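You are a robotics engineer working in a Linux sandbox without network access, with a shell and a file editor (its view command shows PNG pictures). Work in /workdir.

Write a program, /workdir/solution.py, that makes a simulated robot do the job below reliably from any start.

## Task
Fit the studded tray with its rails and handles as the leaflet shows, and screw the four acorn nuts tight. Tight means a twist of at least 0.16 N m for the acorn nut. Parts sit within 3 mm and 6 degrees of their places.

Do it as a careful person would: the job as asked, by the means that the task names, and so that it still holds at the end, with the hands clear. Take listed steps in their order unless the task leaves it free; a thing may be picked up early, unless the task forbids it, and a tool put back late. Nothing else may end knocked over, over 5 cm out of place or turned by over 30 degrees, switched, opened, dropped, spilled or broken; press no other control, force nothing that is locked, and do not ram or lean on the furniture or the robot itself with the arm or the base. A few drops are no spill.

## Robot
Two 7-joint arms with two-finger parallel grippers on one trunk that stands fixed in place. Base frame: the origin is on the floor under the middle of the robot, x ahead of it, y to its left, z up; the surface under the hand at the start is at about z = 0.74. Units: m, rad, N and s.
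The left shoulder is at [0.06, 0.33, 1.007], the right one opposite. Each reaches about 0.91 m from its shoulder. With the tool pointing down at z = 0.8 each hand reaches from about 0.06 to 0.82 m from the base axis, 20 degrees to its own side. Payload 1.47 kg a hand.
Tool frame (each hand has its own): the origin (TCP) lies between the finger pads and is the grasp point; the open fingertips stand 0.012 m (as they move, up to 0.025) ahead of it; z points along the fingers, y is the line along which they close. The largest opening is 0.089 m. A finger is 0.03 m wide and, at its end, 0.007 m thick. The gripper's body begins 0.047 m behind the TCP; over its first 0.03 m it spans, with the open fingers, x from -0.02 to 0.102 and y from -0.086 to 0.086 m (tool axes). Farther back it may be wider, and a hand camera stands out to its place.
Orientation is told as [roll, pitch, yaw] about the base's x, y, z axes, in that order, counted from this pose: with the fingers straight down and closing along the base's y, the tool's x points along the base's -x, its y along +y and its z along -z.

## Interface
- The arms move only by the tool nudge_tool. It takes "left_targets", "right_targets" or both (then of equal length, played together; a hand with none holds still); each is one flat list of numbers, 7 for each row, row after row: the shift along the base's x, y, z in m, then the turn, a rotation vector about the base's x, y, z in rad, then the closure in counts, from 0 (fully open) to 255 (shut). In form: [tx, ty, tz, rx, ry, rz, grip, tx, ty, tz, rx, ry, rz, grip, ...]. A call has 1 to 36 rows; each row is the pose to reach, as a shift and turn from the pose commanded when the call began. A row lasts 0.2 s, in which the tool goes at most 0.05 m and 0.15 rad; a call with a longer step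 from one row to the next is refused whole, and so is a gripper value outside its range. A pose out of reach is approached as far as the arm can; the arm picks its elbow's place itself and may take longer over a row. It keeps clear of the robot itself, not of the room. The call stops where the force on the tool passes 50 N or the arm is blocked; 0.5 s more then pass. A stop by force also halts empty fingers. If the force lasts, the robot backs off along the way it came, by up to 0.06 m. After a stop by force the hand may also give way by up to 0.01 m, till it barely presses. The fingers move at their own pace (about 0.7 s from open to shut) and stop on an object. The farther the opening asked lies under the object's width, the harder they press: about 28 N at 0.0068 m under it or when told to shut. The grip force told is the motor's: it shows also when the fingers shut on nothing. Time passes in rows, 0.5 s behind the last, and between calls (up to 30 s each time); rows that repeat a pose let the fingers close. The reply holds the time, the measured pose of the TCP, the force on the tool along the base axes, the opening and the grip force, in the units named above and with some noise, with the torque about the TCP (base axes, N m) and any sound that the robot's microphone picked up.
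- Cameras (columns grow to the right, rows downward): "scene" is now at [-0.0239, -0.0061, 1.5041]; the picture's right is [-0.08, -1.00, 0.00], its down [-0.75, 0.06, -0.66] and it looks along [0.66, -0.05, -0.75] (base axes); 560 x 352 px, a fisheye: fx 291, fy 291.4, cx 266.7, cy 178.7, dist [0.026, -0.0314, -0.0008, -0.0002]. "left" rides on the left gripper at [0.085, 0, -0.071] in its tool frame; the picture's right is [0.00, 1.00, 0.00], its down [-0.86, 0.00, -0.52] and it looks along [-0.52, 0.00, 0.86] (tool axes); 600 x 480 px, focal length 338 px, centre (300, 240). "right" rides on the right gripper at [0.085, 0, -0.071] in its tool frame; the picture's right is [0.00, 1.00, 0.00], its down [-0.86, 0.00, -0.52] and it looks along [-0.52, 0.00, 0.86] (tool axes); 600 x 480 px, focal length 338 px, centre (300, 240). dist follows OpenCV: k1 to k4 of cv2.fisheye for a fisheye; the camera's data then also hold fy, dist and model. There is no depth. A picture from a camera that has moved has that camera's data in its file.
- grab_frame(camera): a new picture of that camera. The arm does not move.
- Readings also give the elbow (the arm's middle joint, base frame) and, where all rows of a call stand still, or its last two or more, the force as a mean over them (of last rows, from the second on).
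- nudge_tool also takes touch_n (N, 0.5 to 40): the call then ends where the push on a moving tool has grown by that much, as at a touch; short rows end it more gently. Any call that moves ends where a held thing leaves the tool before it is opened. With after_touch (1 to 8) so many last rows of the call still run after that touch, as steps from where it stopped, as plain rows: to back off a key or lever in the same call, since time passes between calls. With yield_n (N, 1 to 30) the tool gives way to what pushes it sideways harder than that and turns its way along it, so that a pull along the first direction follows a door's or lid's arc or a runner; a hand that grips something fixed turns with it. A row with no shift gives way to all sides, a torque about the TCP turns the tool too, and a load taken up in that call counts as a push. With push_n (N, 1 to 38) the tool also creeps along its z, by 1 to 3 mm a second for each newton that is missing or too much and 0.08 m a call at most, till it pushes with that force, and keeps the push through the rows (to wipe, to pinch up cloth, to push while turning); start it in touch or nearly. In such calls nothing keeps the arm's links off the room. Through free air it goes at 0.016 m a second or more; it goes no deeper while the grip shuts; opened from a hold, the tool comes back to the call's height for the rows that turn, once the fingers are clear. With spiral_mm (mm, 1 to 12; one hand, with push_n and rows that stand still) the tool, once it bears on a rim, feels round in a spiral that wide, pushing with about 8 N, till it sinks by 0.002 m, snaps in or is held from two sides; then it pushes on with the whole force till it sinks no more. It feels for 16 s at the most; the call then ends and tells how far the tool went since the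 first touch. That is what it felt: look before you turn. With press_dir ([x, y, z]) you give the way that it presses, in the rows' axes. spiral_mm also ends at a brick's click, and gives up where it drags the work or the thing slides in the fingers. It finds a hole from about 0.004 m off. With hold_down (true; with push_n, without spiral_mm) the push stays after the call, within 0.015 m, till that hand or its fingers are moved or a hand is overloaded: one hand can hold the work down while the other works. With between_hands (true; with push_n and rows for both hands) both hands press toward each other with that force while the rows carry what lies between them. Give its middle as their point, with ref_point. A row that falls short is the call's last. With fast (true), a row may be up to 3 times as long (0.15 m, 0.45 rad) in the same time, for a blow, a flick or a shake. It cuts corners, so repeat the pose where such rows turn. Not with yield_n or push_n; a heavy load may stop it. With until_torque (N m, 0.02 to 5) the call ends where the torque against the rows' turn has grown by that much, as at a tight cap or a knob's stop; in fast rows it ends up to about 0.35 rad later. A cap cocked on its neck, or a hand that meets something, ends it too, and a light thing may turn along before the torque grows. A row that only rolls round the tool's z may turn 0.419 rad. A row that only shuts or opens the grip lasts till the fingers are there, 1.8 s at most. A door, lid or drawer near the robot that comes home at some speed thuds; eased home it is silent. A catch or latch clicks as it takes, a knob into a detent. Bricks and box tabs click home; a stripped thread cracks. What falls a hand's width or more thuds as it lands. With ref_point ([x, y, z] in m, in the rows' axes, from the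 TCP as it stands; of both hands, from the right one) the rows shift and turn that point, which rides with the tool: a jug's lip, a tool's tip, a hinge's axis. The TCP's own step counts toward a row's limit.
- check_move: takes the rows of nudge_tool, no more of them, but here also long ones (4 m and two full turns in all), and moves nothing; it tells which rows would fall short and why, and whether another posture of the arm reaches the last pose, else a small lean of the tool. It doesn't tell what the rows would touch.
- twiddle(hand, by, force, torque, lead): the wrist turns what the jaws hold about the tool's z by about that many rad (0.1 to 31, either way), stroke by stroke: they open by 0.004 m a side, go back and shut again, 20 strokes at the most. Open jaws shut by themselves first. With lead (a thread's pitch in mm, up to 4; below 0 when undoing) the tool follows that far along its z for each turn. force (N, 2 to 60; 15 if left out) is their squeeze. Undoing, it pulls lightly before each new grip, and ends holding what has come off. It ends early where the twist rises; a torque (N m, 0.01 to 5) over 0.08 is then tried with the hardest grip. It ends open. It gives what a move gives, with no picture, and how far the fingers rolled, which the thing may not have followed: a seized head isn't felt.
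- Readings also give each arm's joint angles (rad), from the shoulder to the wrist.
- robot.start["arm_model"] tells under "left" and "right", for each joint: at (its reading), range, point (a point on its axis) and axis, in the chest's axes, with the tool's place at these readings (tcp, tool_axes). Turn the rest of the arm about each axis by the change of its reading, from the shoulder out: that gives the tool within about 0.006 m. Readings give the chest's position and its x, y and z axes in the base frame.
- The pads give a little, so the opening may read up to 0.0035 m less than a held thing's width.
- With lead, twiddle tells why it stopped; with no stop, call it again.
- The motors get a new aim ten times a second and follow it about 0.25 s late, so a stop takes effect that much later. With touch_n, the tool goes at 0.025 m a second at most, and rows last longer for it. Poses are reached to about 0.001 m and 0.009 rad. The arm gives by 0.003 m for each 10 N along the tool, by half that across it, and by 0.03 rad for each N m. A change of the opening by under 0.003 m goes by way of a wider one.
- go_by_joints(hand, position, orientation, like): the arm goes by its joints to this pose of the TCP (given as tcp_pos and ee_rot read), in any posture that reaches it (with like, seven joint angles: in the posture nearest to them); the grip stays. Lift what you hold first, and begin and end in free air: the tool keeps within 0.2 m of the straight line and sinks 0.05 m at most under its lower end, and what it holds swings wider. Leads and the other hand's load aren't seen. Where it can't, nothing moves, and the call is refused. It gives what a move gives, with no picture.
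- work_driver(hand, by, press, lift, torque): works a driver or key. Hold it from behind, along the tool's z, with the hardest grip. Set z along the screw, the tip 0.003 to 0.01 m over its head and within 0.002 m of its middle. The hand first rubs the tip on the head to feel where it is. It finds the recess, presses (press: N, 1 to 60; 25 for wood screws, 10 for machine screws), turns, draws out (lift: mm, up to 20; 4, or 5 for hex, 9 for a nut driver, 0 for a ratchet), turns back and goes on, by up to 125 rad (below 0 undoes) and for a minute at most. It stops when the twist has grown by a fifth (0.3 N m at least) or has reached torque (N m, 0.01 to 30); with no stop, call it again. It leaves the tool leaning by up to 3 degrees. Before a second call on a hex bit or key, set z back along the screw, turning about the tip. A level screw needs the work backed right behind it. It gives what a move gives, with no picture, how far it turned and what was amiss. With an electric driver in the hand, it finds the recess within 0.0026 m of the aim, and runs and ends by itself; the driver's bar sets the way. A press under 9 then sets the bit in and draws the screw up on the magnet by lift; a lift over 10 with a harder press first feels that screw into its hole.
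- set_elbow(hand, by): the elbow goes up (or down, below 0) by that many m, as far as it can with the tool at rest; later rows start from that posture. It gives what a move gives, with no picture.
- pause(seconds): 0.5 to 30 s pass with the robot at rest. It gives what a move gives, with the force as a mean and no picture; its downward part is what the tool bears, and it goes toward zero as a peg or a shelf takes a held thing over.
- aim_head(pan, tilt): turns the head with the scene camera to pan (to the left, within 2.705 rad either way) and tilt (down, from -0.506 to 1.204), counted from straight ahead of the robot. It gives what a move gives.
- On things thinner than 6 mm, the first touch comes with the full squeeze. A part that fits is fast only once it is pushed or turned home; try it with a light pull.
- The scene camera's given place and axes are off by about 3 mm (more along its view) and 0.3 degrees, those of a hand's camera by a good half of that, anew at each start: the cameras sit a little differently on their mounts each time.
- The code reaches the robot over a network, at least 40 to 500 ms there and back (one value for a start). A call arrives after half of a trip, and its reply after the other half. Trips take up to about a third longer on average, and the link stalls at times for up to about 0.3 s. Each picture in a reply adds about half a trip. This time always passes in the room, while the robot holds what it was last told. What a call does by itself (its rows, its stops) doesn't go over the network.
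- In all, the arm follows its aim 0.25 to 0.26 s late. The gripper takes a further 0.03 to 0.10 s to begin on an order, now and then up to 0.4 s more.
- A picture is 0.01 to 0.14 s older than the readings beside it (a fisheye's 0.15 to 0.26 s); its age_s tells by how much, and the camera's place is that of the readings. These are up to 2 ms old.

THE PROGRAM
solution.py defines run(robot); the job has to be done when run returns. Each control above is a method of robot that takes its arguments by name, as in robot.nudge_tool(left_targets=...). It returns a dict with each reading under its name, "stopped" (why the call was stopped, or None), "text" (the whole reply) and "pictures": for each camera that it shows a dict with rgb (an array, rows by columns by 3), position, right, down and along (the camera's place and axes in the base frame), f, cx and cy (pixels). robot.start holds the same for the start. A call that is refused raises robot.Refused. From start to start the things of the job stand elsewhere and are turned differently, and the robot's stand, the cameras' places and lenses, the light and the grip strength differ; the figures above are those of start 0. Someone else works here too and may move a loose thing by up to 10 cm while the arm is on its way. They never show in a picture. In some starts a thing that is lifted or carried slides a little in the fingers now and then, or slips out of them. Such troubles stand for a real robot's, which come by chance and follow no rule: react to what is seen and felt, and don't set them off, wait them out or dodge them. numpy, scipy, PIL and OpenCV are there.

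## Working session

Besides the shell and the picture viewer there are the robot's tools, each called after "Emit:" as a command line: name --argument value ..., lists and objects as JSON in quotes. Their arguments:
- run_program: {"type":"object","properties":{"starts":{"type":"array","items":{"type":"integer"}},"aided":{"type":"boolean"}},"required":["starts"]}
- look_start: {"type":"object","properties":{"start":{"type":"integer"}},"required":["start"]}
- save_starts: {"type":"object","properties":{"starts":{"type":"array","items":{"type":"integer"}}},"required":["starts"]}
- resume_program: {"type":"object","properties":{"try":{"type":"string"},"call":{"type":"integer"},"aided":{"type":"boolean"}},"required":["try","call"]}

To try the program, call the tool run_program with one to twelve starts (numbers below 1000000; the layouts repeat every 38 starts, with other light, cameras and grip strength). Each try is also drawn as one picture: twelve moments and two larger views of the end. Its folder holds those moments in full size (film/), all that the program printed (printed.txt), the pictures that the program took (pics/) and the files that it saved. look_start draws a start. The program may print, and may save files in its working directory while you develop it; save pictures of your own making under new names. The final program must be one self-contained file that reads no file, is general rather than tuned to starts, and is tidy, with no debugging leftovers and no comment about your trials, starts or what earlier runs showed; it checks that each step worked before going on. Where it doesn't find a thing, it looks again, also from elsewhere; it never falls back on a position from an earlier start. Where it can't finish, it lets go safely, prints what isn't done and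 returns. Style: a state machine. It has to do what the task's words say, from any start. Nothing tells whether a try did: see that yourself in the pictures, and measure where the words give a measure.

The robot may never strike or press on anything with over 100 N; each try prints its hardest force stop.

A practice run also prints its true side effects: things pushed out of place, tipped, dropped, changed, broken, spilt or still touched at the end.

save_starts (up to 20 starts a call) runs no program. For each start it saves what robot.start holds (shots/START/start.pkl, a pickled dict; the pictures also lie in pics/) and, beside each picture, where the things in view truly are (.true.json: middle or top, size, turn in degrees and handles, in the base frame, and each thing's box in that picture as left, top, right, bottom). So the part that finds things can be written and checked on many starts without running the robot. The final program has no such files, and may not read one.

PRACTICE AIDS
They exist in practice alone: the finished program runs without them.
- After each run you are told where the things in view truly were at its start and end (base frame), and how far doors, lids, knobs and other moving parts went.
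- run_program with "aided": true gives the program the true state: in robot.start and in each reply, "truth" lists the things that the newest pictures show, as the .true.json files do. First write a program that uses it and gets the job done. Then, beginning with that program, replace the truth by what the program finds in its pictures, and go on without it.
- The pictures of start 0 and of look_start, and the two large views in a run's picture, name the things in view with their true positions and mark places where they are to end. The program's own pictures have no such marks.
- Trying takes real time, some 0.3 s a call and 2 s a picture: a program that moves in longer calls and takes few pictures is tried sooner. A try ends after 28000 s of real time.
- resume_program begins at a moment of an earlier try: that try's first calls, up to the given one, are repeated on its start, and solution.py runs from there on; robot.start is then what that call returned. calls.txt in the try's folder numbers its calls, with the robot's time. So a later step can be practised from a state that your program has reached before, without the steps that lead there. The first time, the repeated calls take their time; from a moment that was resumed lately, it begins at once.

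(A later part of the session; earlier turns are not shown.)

Emit:
run_program --starts '[13,0,30,1,8,22]' --aided true

```text
start 13: the program ran to its end; ended at 1509 s after 760 calls; force stops 0; side effects: none; picture: runs/020_start13/film.png
truly, at the start (base frame, m): studded tray middle [0.485, 0.073, 0.784], turned -89.0 degrees; brass baluster middle [0.356, 0.432, 0.754], turned 52.0 degrees; brass baluster middle [0.377, 0.295, 0.766], turned -146.0 degrees; brass baluster middle [0.364, 0.365, 0.766], turned -45.0 degrees; brass baluster middle [0.458, 0.411, 0.754], turned 102.0 degrees; side rail middle [0.633, 0.074, 0.764], turned -89.0 degrees; arched handle middle [0.506, 0.262, 0.777], turned -4.0 degrees; side rail middle [0.677, 0.075, 0.764], turned -89.0 degrees; arched handle middle [0.351, -0.076, 0.777], turned -95.0 degrees; acorn nut middle [0.566, -0.225, 0.767], turned -180.0 degrees; acorn nut middle [0.651, -0.127, 0.767], turned 136.0 degrees; acorn nut middle [0.453, -0.265, 0.755], turned -71.0 degrees; acorn nut middle [0.419, -0.202, 0.767], turned -153.0 degrees; tumbler middle [0.575, -0.282, 0.769], turned -90.0 degrees; green work board middle [0.515, 0.073, 0.75], turned -89.0 degrees; tumbler middle [0.656, -0.282, 0.769], turned -90.0 degrees
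truly, at the end (base frame, m): studded tray middle [0.481, 0.069, 0.784], turned -90.0 degrees; brass baluster middle [0.409, 0.189, 0.777], turned 14.0 degrees; brass baluster middle [0.552, 0.189, 0.777], turned 14.0 degrees; brass baluster middle [0.41, -0.052, 0.777], turned 57.0 degrees; side rail middle [0.553, 0.069, 0.795], turned -90.0 degrees; arched handle middle [0.482, -0.051, 0.824], turned 0.0 degrees; side rail middle [0.409, 0.068, 0.795], turned 90.0 degrees; arched handle middle [0.481, 0.188, 0.824], turned 0.0 degrees; acorn nut middle [0.408, 0.188, 0.822], turned 69.0 degrees; acorn nut middle [0.554, -0.051, 0.822], turned 18.0 degrees; acorn nut middle [0.552, 0.189, 0.822], turned 13.0 degrees; acorn nut middle [0.41, -0.052, 0.822], turned -67.0 degrees; brown carton left wall middle [0.465, -0.59, 0.748], turned to 2.0 degrees (shut 90.0, open 0.0); brown carton left bottom flap middle [0.388, -0.59, 0.748], turned to 0.0 degrees (shut 90.0, open 0.0); brown carton middle [0.465, -0.62, 0.742], turned -90.0 degrees; brown carton left top flap middle [0.542, -0.59, 0.748], turned to 0.0 degrees (shut 90.0, open 0.0)
truly, parts that move: brown carton left wall turns from 90 (shut) to 0 (open) degrees: 2 at the start, 2 to 2 on the way, 2 at the end; brown carton left bottom flap turns from 90 (shut) to 0 (open) degrees: 0 at the start, 0 to 0 on the way, 0 at the end; brown carton left top flap turns from 90 (shut) to 0 (open) degrees: 0 at the start, 0 to 0 on the way, 0 at the end
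The tray is done.

start 0: the program ran to its end; ended at 1934 s after 1046 calls; force stops 0; side effects: none; picture: runs/020_start0/film.png
truly, at the start (base frame, m): studded tray middle [0.585, -0.02, 0.784], turned -90.0 degrees; brass baluster middle [0.415, 0.029, 0.754], turned 59.0 degrees; brass baluster middle [0.74, 0.19, 0.766], turned 104.0 degrees; brass baluster middle [0.759, 0.154, 0.766], turned -145.0 degrees; brass baluster middle [0.42, 0.28, 0.754], turned 98.0 degrees; side rail middle [0.733, -0.02, 0.764], turned -90.0 degrees; arched handle middle [0.493, 0.29, 0.772], turned 68.0 degrees; side rail middle [0.777, -0.02, 0.764], turned -90.0 degrees; arched handle middle [0.585, -0.21, 0.777], turned 0.0 degrees; acorn nut middle [0.448, -0.138, 0.767], turned 87.0 degrees; acorn nut middle [0.752, -0.213, 0.767], turned -120.0 degrees; acorn nut middle [0.484, -0.291, 0.767], turned -94.0 degrees; acorn nut middle [0.598, -0.277, 0.767], turned -61.0 degrees; green work board middle [0.615, -0.02, 0.75], turned -90.0 degrees; tumbler middle [0.675, -0.382, 0.769], turned -90.0 degrees
truly, at the end (base frame, m): studded tray middle [0.585, -0.02, 0.784], turned -91.0 degrees; brass baluster middle [0.659, 0.098, 0.777], turned -41.0 degrees; brass baluster middle [0.516, 0.102, 0.777], turned -1.0 degrees; side rail middle [0.657, -0.021, 0.795], turned -92.0 degrees; arched handle middle [0.588, 0.1, 0.824], turned 178.0 degrees; side rail middle [0.513, -0.018, 0.795], turned 89.0 degrees; arched handle middle [0.581, -0.14, 0.824], turned -2.0 degrees; acorn nut middle [0.516, 0.102, 0.822], turned -105.0 degrees; acorn nut middle [0.51, -0.138, 0.822], turned 17.0 degrees; acorn nut middle [0.66, 0.098, 0.822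], turned -25.0 degrees; brown carton left bottom flap middle [0.488, -0.69, 0.748], turned to 0.0 degrees (shut 90.0, open 0.0); wing nut middle [0.453, 0.725, 0.753], turned -90.0 degrees; brown carton left wall middle [0.565, -0.69, 0.748], turned to 2.0 degrees (shut 90.0, open 0.0); brown carton front bottom flap middle [0.484, -0.72, 0.742], turned to 0.0 degrees (shut 90.0, open 0.0); tumbler middle [0.675, -0.544, 0.769], turned -90.0 degrees; tumbler middle [0.675, -0.463, 0.769], turned -90.0 degrees
truly, parts that move: brown carton left bottom flap turns from 90 (shut) to 0 (open) degrees: 0 at the start, 0 to 0 on the way, 0 at the end; brown carton left wall turns from 90 (shut) to 0 (open) degrees: 2 at the start, 2 to 2 on the way, 2 at the end; brown carton front bottom flap turns from 90 (shut) to 0 (open) degrees: 0 at the start, 0 to 0 on the way, 0 at the end
screw: the stroke went wrong: the nut is gone
screw: the stroke went wrong: the nut is gone
screw: the stroke went wrong: stopped in row 9 (left hand): the held thing left the tool; the commanded pose is now the measured one
screw: the stroke went wrong: the nut is gone
screw: the stroke went wrong: the nut is gone
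screw: the stroke went wrong: the nut is gone
screw: the stroke went wrong: the nut is gone
screw: the stroke went wrong: stopped in row 7 (left hand): the held thing left the tool; the commanded pose is now the measured one
screw: the stroke went wrong: stopped in row 8 (left hand): the held thing left the tool; the commanded pose is now the measured one
screw: the stroke went wrong: the nut is gone
screw: the stroke went wrong: the nut is gone
screw: the stroke went wrong: the nut is gone
screw: the stroke went wrong: stopped in row 9 (left hand): the held thing left the tool; the commanded pose is now the measured one
screw: the stroke went wrong: the nut is gone
screw: the stroke went wrong: the nut is gone
screw: the stroke went wrong: the nut is gone
Not done: 1 x nut

start 30: the program ran to its end; ended at 1880 s after 952 calls; force stops 0; side effects: none; picture: runs/020_start30/film.png
truly, at the start (base frame, m): studded tray middle [0.535, 0.08, 0.784], turned -90.0 degrees; brass baluster middle [0.365, 0.306, 0.749], turned -90.0 degrees; brass baluster middle [0.661, 0.323, 0.766], turned -7.0 degrees; brass baluster middle [0.432, 0.263, 0.766], turned -166.0 degrees; brass baluster middle [0.357, 0.343, 0.754], turned 39.0 degrees; side rail middle [0.683, 0.08, 0.764], turned -90.0 degrees; arched handle middle [0.401, 0.086, 0.777], turned -90.0 degrees; side rail middle [0.727, 0.08, 0.764], turned -90.0 degrees; arched handle middle [0.45, -0.125, 0.777], turned -8.0 degrees; acorn nut middle [0.401, -0.196, 0.767], turned -25.0 degrees; acorn nut middle [0.518, -0.272, 0.752], turned 8.0 degrees; acorn nut middle [0.67, -0.084, 0.767], turned 24.0 degrees; acorn nut middle [0.715, -0.198, 0.767], turned 50.0 degrees; green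 work board middle [0.565, 0.08, 0.75], turned -90.0 degrees; tumbler middle [0.625, -0.282, 0.769], turned -90.0 degrees; tumbler middle [0.625, -0.363, 0.769], turned -90.0 degrees
truly, at the end (base frame, m): studded tray middle [0.533, 0.076, 0.784], turned -91.0 degrees; brass baluster middle [0.606, 0.195, 0.777], turned -15.0 degrees; brass baluster middle [0.462, 0.197, 0.777], turned 60.0 degrees; side rail middle [0.461, 0.077, 0.795], turned 89.0 degrees; arched handle middle [0.535, 0.196, 0.824], turned 179.0 degrees; side rail middle [0.605, 0.075, 0.795], turned 89.0 degrees; arched handle middle [0.531, -0.044, 0.824], turned -1.0 degrees; acorn nut middle [0.603, -0.045, 0.822], turned -50.0 degrees; acorn nut middle [0.459, -0.043, 0.822], turned -23.0 degrees; acorn nut middle [0.462, 0.197, 0.822], turned -91.0 degrees; acorn nut middle [0.606, 0.195, 0.822], turned -151.0 degrees; brown carton left bottom flap middle [0.438, -0.59, 0.748], turned to 0.0 degrees (shut 90.0, open 0.0); brown carton left wall middle [0.515, -0.59, 0.748], turned to 2.0 degrees (shut 90.0, open 0.0); brown carton front bottom flap middle [0.434, -0.62, 0.742], turned to 0.0 degrees (shut 90.0, open 0.0); brown carton middle [0.515, -0.62, 0.742], turned -90.0 degrees; brown carton left top flap middle [0.593, -0.59, 0.748], turned to 0.0 degrees (shut 90.0, open 0.0)
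truly, parts that move: brown carton left bottom flap turns from 90 (shut) to 0 (open) degrees: 0 at the start, 0 to 0 on the way, 0 at the end; brown carton left wall turns from 90 (shut) to 0 (open) degrees: 2 at the start, 2 to 2 on the way, 2 at the end; brown carton front bottom flap turns from 90 (shut) to 0 (open) degrees: 0 at the start, 0 to 0 on the way, 0 at the end; brown carton left top flap turns from 90 (shut) to 0 (open) degrees: 0 at the start, 0 to 0 on the way, 0 at the end
pick: the baluster has moved
inspect: the baluster is not where it was
The tray is done.

start 1: the program ran to its end; ended at 1759 s after 919 calls; force stops 0; side effects: none; picture: runs/020_start1/film.png
truly, at the start (base frame, m): studded tray middle [0.509, 0.102, 0.784], turned 89.0 degrees; brass baluster middle [0.362, 0.261, 0.749], turned -91.0 degrees; brass baluster middle [0.539, 0.264, 0.766], turned -96.0 degrees; brass baluster middle [0.365, 0.333, 0.754], turned 152.0 degrees; brass baluster middle [0.58, 0.279, 0.766], turned -134.0 degrees; side rail middle [0.683, 0.08, 0.764], turned -90.0 degrees; arched handle middle [0.47, 0.435, 0.771], turned 49.0 degrees; side rail middle [0.727, 0.08, 0.764], turned -90.0 degrees; arched handle middle [0.673, -0.131, 0.777], turned 179.0 degrees; acorn nut middle [0.659, -0.254, 0.752], turned -148.0 degrees; acorn nut middle [0.566, -0.254, 0.752], turned -172.0 degrees; acorn nut middle [0.516, -0.26, 0.755], turned 169.0 degrees; acorn nut middle [0.569, -0.076, 0.767], turned 28.0 degrees; green work board middle [0.565, 0.08, 0.75], turned -90.0 degrees; tumbler middle [0.625, -0.282, 0.769], turned -90.0 degrees; unfinished tray middle [0.775, 0.575, 0.761], turned -150.0 degrees
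truly, at the end (base frame, m): studded tray middle [0.505, 0.101, 0.784], turned 89.0 degrees; brass baluster middle [0.436, 0.222, 0.777], turned 60.0 degrees; brass baluster middle [0.58, 0.219, 0.777], turned 151.0 degrees; side rail middle [0.577, 0.099, 0.795], turned 89.0 degrees; arched handle middle [0.508, 0.222, 0.824], turned -1.0 degrees; side rail middle [0.433, 0.103, 0.795], turned -91.0 degrees; arched handle middle [0.503, -0.018, 0.824], turned 179.0 degrees; acorn nut middle [0.436, 0.223, 0.822], turned 14.0 degrees; acorn nut middle [0.431, -0.017, 0.822], turned -126.0 degrees; acorn nut middle [0.575, -0.02, 0.822], turned -132.0 degrees; acorn nut middle [0.58, 0.22, 0.822], turned 83.0 degrees; brown carton left bottom flap middle [0.438, -0.59, 0.748], turned to 0.0 degrees (shut 90.0, open 0.0); brown carton left wall middle [0.515, -0.59, 0.748], turned to 2.0 degrees (shut 90.0, open 0.0); brown carton front bottom flap middle [0.434, -0.62, 0.742], turned to 0.0 degrees (shut 90.0, open 0.0); brown carton left top flap middle [0.593, -0.59, 0.748], turned to 0.0 degrees (shut 90.0, open 0.0); tumbler middle [0.625, -0.444, 0.769], turned -90.0 degrees
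truly, parts that move: brown carton left bottom flap turns from 90 (shut) to 0 (open) degrees: 0 at the start, 0 to 0 on the way, 0 at the end; brown carton left wall turns from 90 (shut) to 0 (open) degrees: 2 at the start, 2 to 2 on the way, 2 at the end; brown carton front bottom flap turns from 90 (shut) to 0 (open) degrees: 0 at the start, 0 to 0 on the way, 0 at the end; brown carton left top flap turns from 90 (shut) to 0 (open) degrees: 0 at the start, 0 to 0 on the way, 0 at the end
The tray is done.

start 8: the program ran to its end; ended at 3096 s after 1579 calls; force stops 0; side effects: tumbler tipped; tumbler was pushed out of place; picture: runs/020_start8/film.png
truly, at the start (base frame, m): studded tray middle [0.449, 0.085, 0.784], turned -6.0 degrees; brass baluster middle [0.691, 0.302, 0.766], turned 141.0 degrees; brass baluster middle [0.362, 0.287, 0.766], turned -22.0 degrees; brass baluster middle [0.345, 0.379, 0.766], turned -115.0 degrees; brass baluster middle [0.482, 0.449, 0.754], turned -9.0 degrees; side rail middle [0.633, 0.13, 0.764], turned -90.0 degrees; arched handle middle [0.498, 0.294, 0.777], turned -126.0 degrees; side rail middle [0.677, 0.13, 0.764], turned -90.0 degrees; arched handle middle [0.66, -0.182, 0.748], turned -168.0 degrees; acorn nut middle [0.643, -0.11, 0.767], turned -16.0 degrees; acorn nut middle [0.448, -0.072, 0.767], turned -81.0 degrees; acorn nut middle [0.516, -0.096, 0.767], turned 14.0 degrees; acorn nut middle [0.692, -0.061, 0.767], turned 47.0 degrees; tumbler middle [0.575, -0.232, 0.769], turned -90.0 degrees; green work board middle [0.515, 0.13, 0.75], turned -90.0 degrees; tumbler middle [0.575, -0.313, 0.769], turned -90.0 degrees
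truly, at the end (base frame, m): studded tray middle [0.436, 0.084, 0.78], turned -6.0 degrees; brass baluster middle [0.309, 0.026, 0.768], turned -30.0 degrees; brass baluster middle [0.325, 0.168, 0.769], turned -44.0 degrees; brass baluster middle [0.547, -0.002, 0.777], turned -114.0 degrees; brass baluster middle [0.563, 0.141, 0.778], turned 97.0 degrees; side rail middle [0.428, 0.013, 0.791], turned 174.0 degrees; arched handle middle [0.315, 0.098, 0.815], turned -96.0 degrees; side rail middle [0.443, 0.155, 0.791], turned -6.0 degrees; arched handle middle [0.553, 0.07, 0.824], turned -96.0 degrees; acorn nut middle [0.338, 0.149, 0.77], turned 151.0 degrees; acorn nut middle [0.561, 0.142, 0.823], turned -123.0 degrees; acorn nut middle [0.323, 0.169, 0.813], turned -45.0 degrees; acorn nut middle [0.545, -0.001, 0.822], turned 60.0 degrees; brown carton left wall middle [0.465, -0.54, 0.748], turned to 2.0 degrees (shut 90.0, open 0.0); brown carton left bottom flap middle [0.388, -0.54, 0.748], turned to 0.0 degrees (shut 90.0, open 0.0); brown carton left top flap middle [0.543, -0.54, 0.748], turned to 0.0 degrees (shut 90.0, open 0.0)
truly, parts that move: brown carton left wall turns from 90 (shut) to 0 (open) degrees: 2 at the start, 2 to 2 on the way, 2 at the end; brown carton left bottom flap turns from 90 (shut) to 0 (open) degrees: 0 at the start, 0 to 0 on the way, 0 at the end; brown carton left top flap turns from 90 (shut) to 0 (open) degrees: 0 at the start, 0 to 0 on the way, 0 at the end; brown carton front bottom flap turns from 90 (shut) to 0 (open) degrees: 0 at the start, 0 to 0 on the way, 0 at the end; brown carton front top flap turns from 90 (shut) to 0 (open) degrees: 0 at the start, 0 to 0 on the way, 0 at the end
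carry: the right arm was stopped: stopped in row 1 (right hand): the held thing left the tool; the commanded pose is now the measured one
start_nut: the nut does not meet its stud
carry: the left arm was stopped: stopped in row 1 (left hand): the held thing left the tool; the commanded pose is now the measured one
start_nut: the nut does not meet its stud
start_nut: the nut does not meet its stud
start_nut: the nut does not meet its stud
screw: the stroke went wrong: stopped in row 5 (left hand): the held thing left the tool; the commanded pose is now the measured one
confirm: the nut is not on its seat
start_nut: the right arm cannot hold its pose
carry: the right arm fell short
choose: no hand can get at a nut
choose: no hand can get at a nut
choose: no hand can get at a nut
choose: no hand can get at a nut
choose: no loose nut is in sight
Not done: 2 x nut

start 22: the program ran to its end; ended at 2297 s after 926 calls; force stops 0; side effects: none; picture: runs/020_start22/film.png
truly, at the start (base frame, m): studded tray middle [0.635, -0.07, 0.784], turned -90.0 degrees; brass baluster middle [0.459, 0.048, 0.749], turned -91.0 degrees; brass baluster middle [0.824, 0.138, 0.766], turned 9.0 degrees; brass baluster middle [0.46, 0.093, 0.749], turned -90.0 degrees; brass baluster middle [0.603, 0.257, 0.754], turned 9.0 degrees; side rail middle [0.783, -0.07, 0.764], turned -90.0 degrees; arched handle middle [0.539, 0.147, 0.776], turned -177.0 degrees; side rail middle [0.827, -0.07, 0.764], turned -90.0 degrees; arched handle middle [0.597, -0.335, 0.772], turned 71.0 degrees; acorn nut middle [0.46, -0.217, 0.752], turned 90.0 degrees; acorn nut middle [0.501, -0.057, 0.767], turned 104.0 degrees; acorn nut middle [0.493, -0.321, 0.767],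 turned -85.0 degrees; acorn nut middle [0.533, -0.394, 0.755], turned 100.0 degrees; green work board middle [0.665, -0.07, 0.75], turned -90.0 degrees
truly, at the end (base frame, m): studded tray middle [0.634, -0.069, 0.784], turned -91.0 degrees; brass baluster middle [0.564, 0.052, 0.777], turned 79.0 degrees; brass baluster middle [0.561, -0.189, 0.777], turned 22.0 degrees; brass baluster middle [0.705, -0.19, 0.777], turned -101.0 degrees; side rail middle [0.563, -0.067, 0.795], turned -91.0 degrees; arched handle middle [0.633, -0.189, 0.824], turned 179.0 degrees; side rail middle [0.707, -0.069, 0.795], turned -91.0 degrees; arched handle middle [0.636, 0.051, 0.824], turned 179.0 degrees; acorn nut middle [0.563, 0.052, 0.822], turned -104.0 degrees; acorn nut middle [0.561, -0.188, 0.822], turned 48.0 degrees; acorn nut middle [0.705, -0.19, 0.822], turned -47.0 degrees; acorn nut middle [0.707, 0.05, 0.822], turned -141.0 degrees; wing nut middle [0.503, 0.675, 0.753], turned -90.0 degrees; brown carton left bottom flap middle [0.538, -0.74, 0.748], turned to 0.0 degrees (shut 90.0, open 0.0); clamp strap middle [0.503, 0.77, 0.746], turned -90.0 degrees; brown carton front bottom flap middle [0.534, -0.77, 0.742], turned to 0.0 degrees (shut 90.0, open 0.0)
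truly, parts that move: brown carton left bottom flap turns from 90 (shut) to 0 (open) degrees: 0 at the start, 0 to 0 on the way, 0 at the end; brown carton front bottom flap turns from 90 (shut) to 0 (open) degrees: 0 at the start, 0 to 0 on the way, 0 at the end; brown carton left wall turns from 90 (shut) to 0 (open) degrees: 2 at the start, 2 to 2 on the way, 2 at the end
The tray is done.
```

```bash
cd /workdir; ls; ls runs | tail -30; wc -l src/*.py; cat build.sh; cat lg.sh
```

```text
__pycache__
base0.py
build.sh
lg.sh
pics
runs
shots
solution.py
src
start0
tmp
tools.py
013_start39
013_start60
014_start10
014_start12
014_start14
014_start17
014_start22
014_start23
014_start30
014_start36
014_start6
014_start8
015_start30
015_start36
016_start22
017_start0
017_start13
017_start30
018_start0
018_start2
018_start4
018_start5
019_start2
019_start5
020_start0
020_start1
020_start13
020_start22
020_start30
020_start8
  194 src/a_geometry.py
  400 src/b_vision.py
  158 src/c_arm.py
   27 src/collect.py
  160 src/core.py
   97 src/d_terrain.py
   44 src/dev.py
  155 src/e_planner.py
  421 src/f_job.py
   14 src/test1.py
 1670 total
#!/bin/bash
# ./build.sh dev : with logging;  ./build.sh : final
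cd /workdir
if [ "$1" = dev ]; then cat src/[a-z]_*.py src/dev.py $2 > solution.py; else cat src/[a-z]_*.py | grep -v '#DEV$' > solution.py; fi
python -m py_compile solution.py && wc -l solution.py
#!/bin/bash
# lg.sh RUN FROM_CLOCK TO_CLOCK [grep -v pattern]
awk -v a=$2 -v b=$3 '/^==/{t=$3} t>=a && t<=b' /workdir/runs/$1/log.txt | grep -v -e kept -e '== choose' -e "${4:-zzzz}" | sed -e 's/; the commanded.*//' -e 's/stopped in row/row/' -e 's/ ([a-z]* hand)//' -e 's/  */ /g' -e 's/0000 / /g' -e 's/array//' -e 's/\([0-9]\.[0-9][0-9][0-9][0-9]\)[0-9]*/\1/g' | cut -c1-200
```

```bash
cd /workdir; cat src/f_job.py
```

```text
# ---------------------------------------------------------------- the job

SURVEY = [(0.3, (0, 0.4)), (0.25, (0.4, 0)), (0.2, (0, 0)), (0.25, (-0.45, 0)), (0.25, (0, -0.45)), (0, (0, 0.2))]
HEAD_POSES = [(0.0, 0.95), (0.3, 0.8), (-0.3, 1.1)]
SPIRAL = [0.67 * MM * k ** 0.5 * heading(3 * k ** 0.5) for k in range(1, 43)]
BACK_OFF, THREAD, NUT_GAP = 25 * MM, 6.5 * MM, 31 * MM
TIGHT = 0.24
PATIENCE = 15


class Job:
    """A state machine: each state is a method that does one step, checks it and returns the next state."""

    def __init__(self, robot):
        self.link = Link(robot)
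        self.arms = [Arm(self.link, 'left'), Arm(self.link, 'right')]
        self.board = self.tray = self.part = self.plan = self.held = None
        self.clutter = np.full(SPACE.size[::-1], TABLE, np.float32)
        self.loose, self.filled, self.unchecked, self.slack = [], set(), set(), set()
        self.surveys, self.setbacks, self.calibrated, self.stale = 0, collections.Counter(), False, True

    def run(self, state=None):
        state = state or self.choose
        while state:
            note('==', state.__name__, self.link.state['clock'], self.arm.name)  #DEV
            try:
                state = state()
            except Trouble as trouble:
                print(f'{state.__name__}: {trouble}')
                note('!!!!', state.__name__, trouble)  #DEV
                self.setbacks[self.due] += 1
                state = self.recover if self.setbacks[self.due] < PATIENCE + 4 else self.finish
            dump(self)  #DEV

    # ------------------------------------------------------------ what is known

    @property
    def arm(self):
        return self.arms[0]

    @property
    def unfinished(self):
        return [seat.kind for k, seat in enumerate(SEATS) if k not in self.filled or k in self.slack]

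    @property
    def due(self):
        """The kind of part that the leaflet asks for next."""
        return next(iter(self.unfinished), None)

    def seated(self, seats):
        return [SEATS[k].carried(self.tray.p, self.tray.R) for k in seats]

    def others(self):
        """All parts but the one that is being dealt with."""
        return [part for part in self.loose if part is not self.part] + self.seated(self.filled)

    def terrain(self, parts=None):
        parts = self.loose + self.seated(self.filled) if parts is None else parts
        return Terrain(self.clutter, [thing for thing in (self.board, self.tray) if thing] + parts)

    def plan_part(self):
        seats = [k for k, seat in enumerate(SEATS) if seat.kind == self.part.kind == self.due and k not in self.filled]
        luck = 0.01 + 0.1 * self.setbacks[self.due]
        return plan_step(self.part, seats, self.board, self.tray, self.arms, self.terrain(self.others()), luck)

    # ------------------------------------------------------------ moves that several states share

    def park(self, arm):
        self.terrain().travel(arm, *arm.parking)

    def use(self, arm):
        if arm is not self.arm:
            self.park(self.arm)
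            self.arms.reverse()

    def backed_off(self, p, R):
        """For a hand's pose: the place a little back along the fingers, and the one over that, above all things."""
        back = p - BACK_OFF * R[:, 2]
        return back, back + max(0.005 - self.terrain().headroom(back, R, Arm.OPEN), 0.01) * UP

    def withdraw(self):
        self.arm.go(*[(place, self.arm.R) for place in self.backed_off(self.arm.p, self.arm.R)])

    def reach(self, p, R, gap):
        """Brings the open fingers from above to a pose, feeling their way."""
        self.arm.grip(gap)
        for place, within in (self.backed_off(p, R)[0], 1.2 * MM), (p, 0.7 * MM):
            if self.arm.creep(place, R, 3) and np.linalg.norm(self.arm.p - place) > 3 * MM:
                raise Trouble('something is in the way of the fingers')
            self.arm.settle(place, R, within)

    def let_go(self):
        self.arm.grip(self.plan.gap)
        self.held = None
        self.withdraw()

    def work_down(self, way, enough, lowest):
        """Presses the part down till the hand rests low enough or gets to its lowest; while it hangs, it follows the way."""
        arm, sank = self.arm, np.inf
        while arm.p[2] > lowest and (sank > MM or arm.p[2] > enough):
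            if sank > MM:
                poses = [(arm.p, arm.R)] * min(int((arm.p[2] - lowest) / (3 * MM)) + 2, 14)
            elif way:
                poses, way = way[:6], way[6:]
            else:
                raise Trouble(f'the {self.held.kind} does not go onto its stud')
            sank = arm.press(poses)
            note('  press', len(way), 'sank %.1f over %.1f' % (sank / MM, (arm.p[2] - lowest) / MM), np.round((arm.p - self.held.frame_at(self.plan.goal.thing)[0])[:2] / MM, 1), arm.reading('contact_force'))  #DEV
            if not arm.holding:
                raise Trouble(f'the {self.held.kind} has left the fingers')

    def see(self, terrain, target, distance, dislike):
        """A list with a view of the target, empty if the hand has no place to see it from."""
        self.arm.gap = Arm.OPEN
        pose = terrain.viewpoint(self.arm, target, distance, dislike)
        if pose is None:
            return []
        terrain.travel(self.arm, *pose)
        return [self.arm.look()]

    def see_around(self, targets, distance, slant):
        """Views of the targets, each from another side."""
        views, sides, terrain = [], [], self.terrain()

        def dislike(back, _):
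            nearest = np.min([angle_between(back, side) for side in sides + [-UP]], axis=0)
            return 50 * abs(angle_between(back, UP) - slant) + 80 * np.maximum(1.4 * slant - nearest, 0)

        for target in targets:
            views += self.see(terrain, target, distance, dislike)
            sides += [unit(view.position - target) for view in views[-1:]]
        return views

    def track_tray(self, views):
        """Checks the tray's pose in the views, and takes it anew from more views if it has shifted."""
        for more in (0, 3):
            views = views + self.see_around([self.tray.p + 0.04 * (-1) ** k * self.tray.R[:, 0] for k in range(more)], 0.23, 0.3)
            sightings = [(view, *sight_tray(view.without(self.seated(self.filled)), self.tray)) for view in views]
            sightings = [sighting for sighting in sightings if sighting[1].score >= 15]
            if sightings:
                tray = fit_rings([(view, marks) for view, _, marks in sightings], sightings[0][1])
                shift = np.linalg.norm(self.tray.local(STUDS @ tray.R.T + tray.p) - STUDS, axis=1).max()
                note('  tray', more, len(sightings), tray.score, tray.cover, 'shift %.2f' % (shift / MM), error(tray))  #DEV
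                if tray.score >= 30 and tray.cover >= 6 and (more or shift < 0.6 * MM):
                    self.tray = tray if more else self.tray
                    return
        self.stale = True
        raise Trouble('the tray is not where it was')

    # ------------------------------------------------------------ states

    def choose(self):
        """Takes up the next part that is due or, if none can be got at, one that lies in its way."""
        if self.setbacks[self.due] > PATIENCE:
            return self.finish
        if self.stale or self.unchecked or self.slack:
            return self.survey if self.stale else self.confirm if self.unchecked else self.return_to_nut
        if not self.due:
            return self.finish
        wanted = [part for part in self.loose if part.kind == self.due]
        near = [part for part in self.loose if part not in wanted and any(apart(part.p, one.p) < 0.1 for one in wanted)]
        for self.part in wanted + near:
            plan = self.plan_part()
            if plan:
                self.use(plan.arm)
                return self.inspect
        self.stale = True
        raise Trouble(f'no hand can get at a {self.due}' if wanted else f'no loose {self.due} is in sight')

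    def survey(self):
        """Finds the board, the tray, the things around them and the loose parts; each survey looks from other places."""
        self.surveys += 1
        for arm in self.arms:
            self.park(arm)
        pan, tilt = HEAD_POSES[(self.surveys - 1) % len(HEAD_POSES)]
        self.link.call('aim_head', pan=pan, tilt=tilt)
        scene = View(self.link.call('grab_frame', camera='scene')['pictures']['scene'])
        board = find_slab([scene], Grid((0.6, 0), (0.45, 0.7), 5 * MM), 'board', FELT)
        note('  board', board.cover, board.p)  #DEV
        if board.cover < 0.15:
            raise Trouble('the board is not in sight')
        views, sightings, terrain = [], [], self.terrain()
        for arm in list(self.arms):
            self.use(arm)
            for y, (ahead, aside) in SURVEY:
                wish = turn(UP * (self.surveys - 1)) @ unit([ahead, aside * arm.side, 1])
                views += self.see(terrain, board.p + [0, y * arm.side, 0], 0.38, lambda back, _: 100 * angle_between(back, wish))
            tray = find_slab(views, Grid(board.p, (0.24, 0.4), 4 * MM), 'tray', TRAY_FLOOR)
            for k, wish in enumerate(() if self.calibrated else np.linspace(-2, 2, 6) * arm.side):
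                for view in self.see(terrain, tray.p + 0.05 * (-1) ** k * tray.R[:, 0], 0.23, lambda back, twist:
                                     30 * abs(twist - wish) + 30 * abs(angle_between(back, UP) - 0.44 * (k % 3 == 1))):
                    sightings.append((view, sight_tray(view, tray)[1]))
        keep('survey', views)  #DEV
        if self.calibrated:
            self.tray = min(twins(tray), key=lambda twin: np.linalg.norm(twin.R - self.tray.R))
            self.track_tray([])
        else:
            self.calibrate(sightings, tray)
        for view in views:
            view.place(view.arm.mount)
        self.board = Match(views, board, 0.02, len(views)).fit(board, LEVEL, [UP], (4, 2, 1, 0.5))
        self.board.R = self.board.R @ turn(UP * np.pi * (self.board.R[0, 0] < 0))
        self.clutter = find_clutter(views, self.board)
        self.loose = find_parts(views, self.board, self.tray, self.clutter, self.seated(self.filled))
        self.loose.sort(key=lambda part: (part.cover < 0.3, -round(part.tilt), part.p[0] if part.kind == 'rail' else -part.p[1]))
        for part in self.loose: note('  found', part.kind, round(np.degrees(part.tilt)), '%.2f' % part.cover, part.p, error(part))  #DEV
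        self.stale = False
        return self.choose

    def calibrate(self, sightings, tray):
        """Finds how the cameras sit on the hands, from close views of the tray."""
        tray = fit_rings(sightings, tray, self.arms)
        note('  calibrated', tray.score, sum(len(marks) for _, marks in sightings), error(tray), *[arm.mount * 1000 for arm in self.arms])  #DEV
        if tray.score < max(200, 0.8 * sum(len(marks) for _, marks in sightings)):
            for arm in self.arms:
                arm.mount = np.zeros(9)
            raise Trouble('the cameras do not agree on the tray')
        self.tray, self.calibrated = tray, True

    def inspect(self):
        """Looks at the part from close by, to tell what it is and just how it lies."""
        guess = self.part
        reach = {'rail': 0.07, 'handle': 0.03}.get(guess.kind, 0)
        views = self.see_around([guess.p + k * reach * guess.R[:, 0] for k in (1, 0, -1)], 0.2, 0.7 if guess.kind in SMALL else 0.45)
        views = [view.without(self.others()) for view in views]
        part = recognise(views, guess, levels_under(guess, self.board, self.tray), (1.5, 0.7, 0.3))
        note('  seen', part.kind, round(np.degrees(part.tilt)), '%.2f' % part.cover, part.p, error(part), 'moved %.1f' % (apart(part.p, guess.p) / MM), len(views))  #DEV
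        keep('inspect', views, part=(part.kind, part.p, part.R))  #DEV
        self.loose.remove(guess)
        if len(views) < 2 or part.cover < 0.35 or not plausible(part, views):
            self.stale = sum(other.kind == guess.kind for other in self.loose) < self.unfinished.count(guess.kind)
            raise Trouble(f'the {guess.kind} is not where it was')
        self.part = part
        self.loose.insert(0, part)
        self.plan = self.plan_part() if part.kind == guess.kind and apart(part.p, guess.p) < 0.015 else None
        if not self.plan:
            self.setbacks[self.due] += 0.5
            return self.choose
        note('  plan', self.plan.arm.name, '%.2f' % self.plan.merit, 'gap', self.plan.gap, 'lean', np.array(self.plan.grip.lean), 'held', self.plan.grip.held.p / MM, 'seat', self.plan.goal.seat, self.plan.goal.thing.p, round(np.degrees(self.plan.goal.thing.tilt)))  #DEV
        return self.pick

    def pick(self):
        """Takes a last look from above the part, goes down round it and grips it."""
        plan, part = self.plan, self.part
        self.use(plan.arm)
        arm, (p, R) = plan.arm, plan.grip.held.frame_at(plan.source)
        self.terrain().travel(arm, self.backed_off(p, R)[1], R)
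        view = arm.look().without(self.others())
        keep('hover', [view], part=(part.kind, part.p, part.R))  #DEV
        now = Match([view], part, 0.015).fit(part, LEVEL, [], (2, 1, 0.5))
        note('  hover %.2f' % now.cover, (now.p - part.p) @ R / MM, 'pose', arm.reading('joint angles'), 'ease %.2f' % arm.ease(p, R))  #DEV
        if now.cover < 0.2 or apart(now.p, part.p) > 3 * MM:
            raise Trouble(f'the {part.kind} has moved')
        self.reach(p, R, plan.gap)
        shift = (p - arm.p) @ arm.R * [1, 0, 1]
        arm.grip(max(plan.grip.width - 0.011, 0))
        note('  gripped', arm.width, 'shift', shift / MM, arm.reading('contact_force'), arm.reading('grip_force'))  #DEV
        if abs(arm.width - plan.grip.width) > 1 * MM + 0.13 * plan.grip.width:
            raise Trouble(f'the fingers did not get the {part.kind}')
        self.loose.remove(part)
        self.held = plan.grip.held.moved(shift)
        return self.carry

    def carry(self):
        """Brings the part above its goal and, before it is fitted, looks whether it still lies in the fingers as it did."""
        arm, goal = self.arm, self.plan.goal
        p, R = self.held.frame_at(goal.thing)
        rise = 0.025 if goal.seat is None else STUD_TOP + 0.015 - goal.thing.foot
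        self.terrain().travel(arm, p + rise * UP, R, [skin(self.held.solid(), 8 * MM)])
        if not arm.holding:
            raise Trouble(f'the {self.held.kind} has left the fingers')
        if goal.seat is None:
            return self.set_down
        part, view = self.held.carried(arm.p, arm.R), arm.look()
        keep('held', [view], part=(self.held.kind, self.held.p, self.held.R))  #DEV
        log_held(self, view)  #DEV
        if Match([view], part, 0.015).rate(part).cover < 0.2:
            raise Trouble(f'the {part.kind} has slid in the fingers')
        return self.start_nut if part.kind == 'nut' else self.slide_on

    def set_down(self):
        """Lowers the part till it touches, and lets go."""
        arm, goal = self.arm, self.plan.goal.thing
        arm.lower(self.held.frame_at(goal)[0][2] - 0.03)
        part = self.held.carried(arm.p, arm.R)
        note('  set down', (part.p - goal.p) / MM, arm.width)  #DEV
        self.loose.insert(0, part if part.tilt > 0.5 or part.kind not in SMALL else Thing(part.kind, part.p))
        self.setbacks[self.due] += 0.4
        self.let_go()
        return self.choose

    def slide_on(self):
        """Slides a baluster, rail or handle down its studs and lets it go there."""
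        arm, goal, kind = self.arm, self.plan.goal, self.held.kind
        p, R = self.held.frame_at(goal.thing)
        top = p[2] + STUD_TOP - goal.thing.foot
        arm.settle(np.append(p[:2], top + 0.005), R)
        way = [(p + step, turn(0.012 * np.sin(k) * (kind != 'baluster') * UP) @ R) for k, step in enumerate(SPIRAL)]
        if kind == 'baluster':
            self.work_down(way, top - 0.02, p[2])
        else:
            self.work_down(way, p[2] + 3 * MM, p[2] - 5 * MM)
            if arm.p[2] < p[2] - 4 * MM:
                raise Trouble(f'the {kind} finds nothing to rest on')
        self.filled.add(goal.seat)
        self.unchecked.add(goal.seat)
        self.let_go()
        return self.choose

    def start_nut(self):
        """Lands the nut a little aside on its stud's tip, and slides it over till it drops onto the thread."""
        arm, goal = self.arm, self.plan.goal
        p, R = self.held.frame_at(goal.thing.moved(0, SWING * UP))
        top = p[2] + STUD_TOP - goal.thing.foot
        arm.settle(np.append(p[:2], top + 0.004) + 5 * MM * R[:, 1], R)
        self.work_down([], np.inf, top - 0.008)
        if arm.p[2] < top - 0.007:
            raise Trouble('the nut does not meet its stud')
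        way = [p + k * MM * R[:, 1] for k in (4, 3, 2, 1, 0, 0)] + [p + step for step in SPIRAL]
        self.work_down([(place, R) for place in way], arm.p[2] - 1.3 * MM, top - 0.012)
        self.filled.add(goal.seat)
        self.slack.add(goal.seat)
        self.held = None
        return self.screw

    def return_to_nut(self):
        """Puts the open fingers round a nut that is on its stud but not tight."""
        seat = min(self.slack)
        nut, = self.seated([seat])
        self.plan = plan_move(nut, fitting_grips('nut'), seat_goals(self.tray, [seat]), self.arms, self.terrain(), 0.3)
        if not self.plan:
            raise Trouble('no hand can get at the nut on its stud')
        self.use(self.plan.arm)
        p, R = self.plan.grip.held.frame_at(self.plan.goal.thing.moved(THREAD / 2 * UP))
        self.terrain().travel(self.arm, self.backed_off(p, R)[1], R)
        self.reach(p, R, self.plan.gap)
        return self.screw

    def screw(self):
        """Turns the nut in strokes that stay clear of the handle's leg, till it stops the wrist twice running."""
        arm, grip, goal, stops = self.arm, self.plan.grip, self.plan.goal, 0
        middle, nut = grip.held.frame_at(goal.thing)[1], grip.held.carried(arm.p, arm.R)
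        lift = min(nut.p[2] - goal.thing.p[2], THREAD)

        def swing(R):
            return rotvec(R @ middle.T)[2]

        def arc(p, R, end, rows):
            turns = [turn((end - swing(R)) * k / rows * UP) for k in range(1, rows + 1)]
            return [(p + (R - T @ R) @ grip.held.p, T @ R) for T in turns]

        for stroke in range(60):
            start = arm.p, arm.R
            if stroke or not arm.holding:
                arm.play([start] + arc(*start, SWING, 3), [NUT_GAP] * 4, fast=True)
                place = np.append(nut.p[:2], goal.thing.p[2] + max(lift - 0.25 * MM * stroke, 0.5 * MM))
                start = grip.held.frame_at(Thing('nut', place, turn(SWING * UP) @ goal.thing.R))
            stopped = arm.play([start] * 2 + arc(*start, -SWING, 9), [arm.gap] + [grip.width - 0.011] * 10, until_torque=TIGHT)
            note('  stroke', stroke, '%.2f' % swing(arm.R), np.round((grip.held.carried(arm.p, arm.R).p - goal.thing.p) / MM, 1), arm.reading('contact_force'), arm.reading('wrist_torque'), arm.width, self.link.state['clock']) if stroke % 8 == 0 or stopped else 0  #DEV
            if not arm.holding or stopped and 'torque' not in stopped:
                raise Trouble(f'the stroke went wrong: {stopped or "the nut is gone"}')
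            stops = stops + 1 if stopped else 0
            if stops >= 2 and swing(arm.R) > -SWING / 2:
                overtighten(self, arc, swing)  #DEV
                self.slack.remove(goal.seat)
                self.unchecked.add(goal.seat)
                self.let_go()
                return self.choose
        raise Trouble('the nut does not get tight')

    def confirm(self):
        """Looks whether a part sits on its seat and the tray is still in place."""
        seat = min(self.unchecked)
        views = self.see_around([(self.seated([seat])[0].p + self.tray.p) / 2] * 2, 0.23, 0.45)
        self.track_tray(views)
        part = self.seated([seat])[0].moved(THREAD / 2 * UP * (seat in self.slack))
        Match(views, part, 0.015).rate(part)
        log_confirm(self, views, seat, part)  #DEV
        self.unchecked.remove(seat)
        if part.cover < 0.25:
            self.filled.remove(seat)
            self.slack.discard(seat)
            self.stale = True
            raise Trouble(f'the {part.kind} is not on its seat')
        return self.choose

    def recover(self):
        """Puts back what the hand still holds, or else frees the hand and notes what has to be looked at again."""
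        arm, goal = self.arm, self.plan and self.plan.goal
        if self.held:
            self.stale = True
            if not arm.holding and goal.seat is not None and apart(self.held.carried(arm.p, arm.R).p, goal.thing.p) < 0.015:
                self.filled.add(goal.seat)
                self.unchecked.add(goal.seat)
                self.slack.update([goal.seat] if self.held.kind == 'nut' else [])
            elif arm.holding and goal.thing is not self.plan.source:
                self.plan = self.plan._replace(goal=Goal(self.plan.source, 0, None))
                return self.carry
            elif arm.holding:
                arm.lower(TABLE + 0.02)
        self.held = None
        self.unchecked |= self.slack
        self.loose.sort(key=lambda part: part is self.part)
        if arm.gap < Arm.OPEN:
            arm.grip(arm.width + 8 * MM)
            self.withdraw()
        return self.choose

    def finish(self):
        """Takes the hands away and tells what is left to do."""
        for arm in self.arms:
            with contextlib.suppress(Trouble):
                self.park(arm)
        left = collections.Counter(self.unfinished)
        print('Not done: ' + ', '.join(f'{count} x {kind}' for kind, count in left.items()) if left else 'The tray is done.')


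def run(robot):
    Job(robot).run()
```

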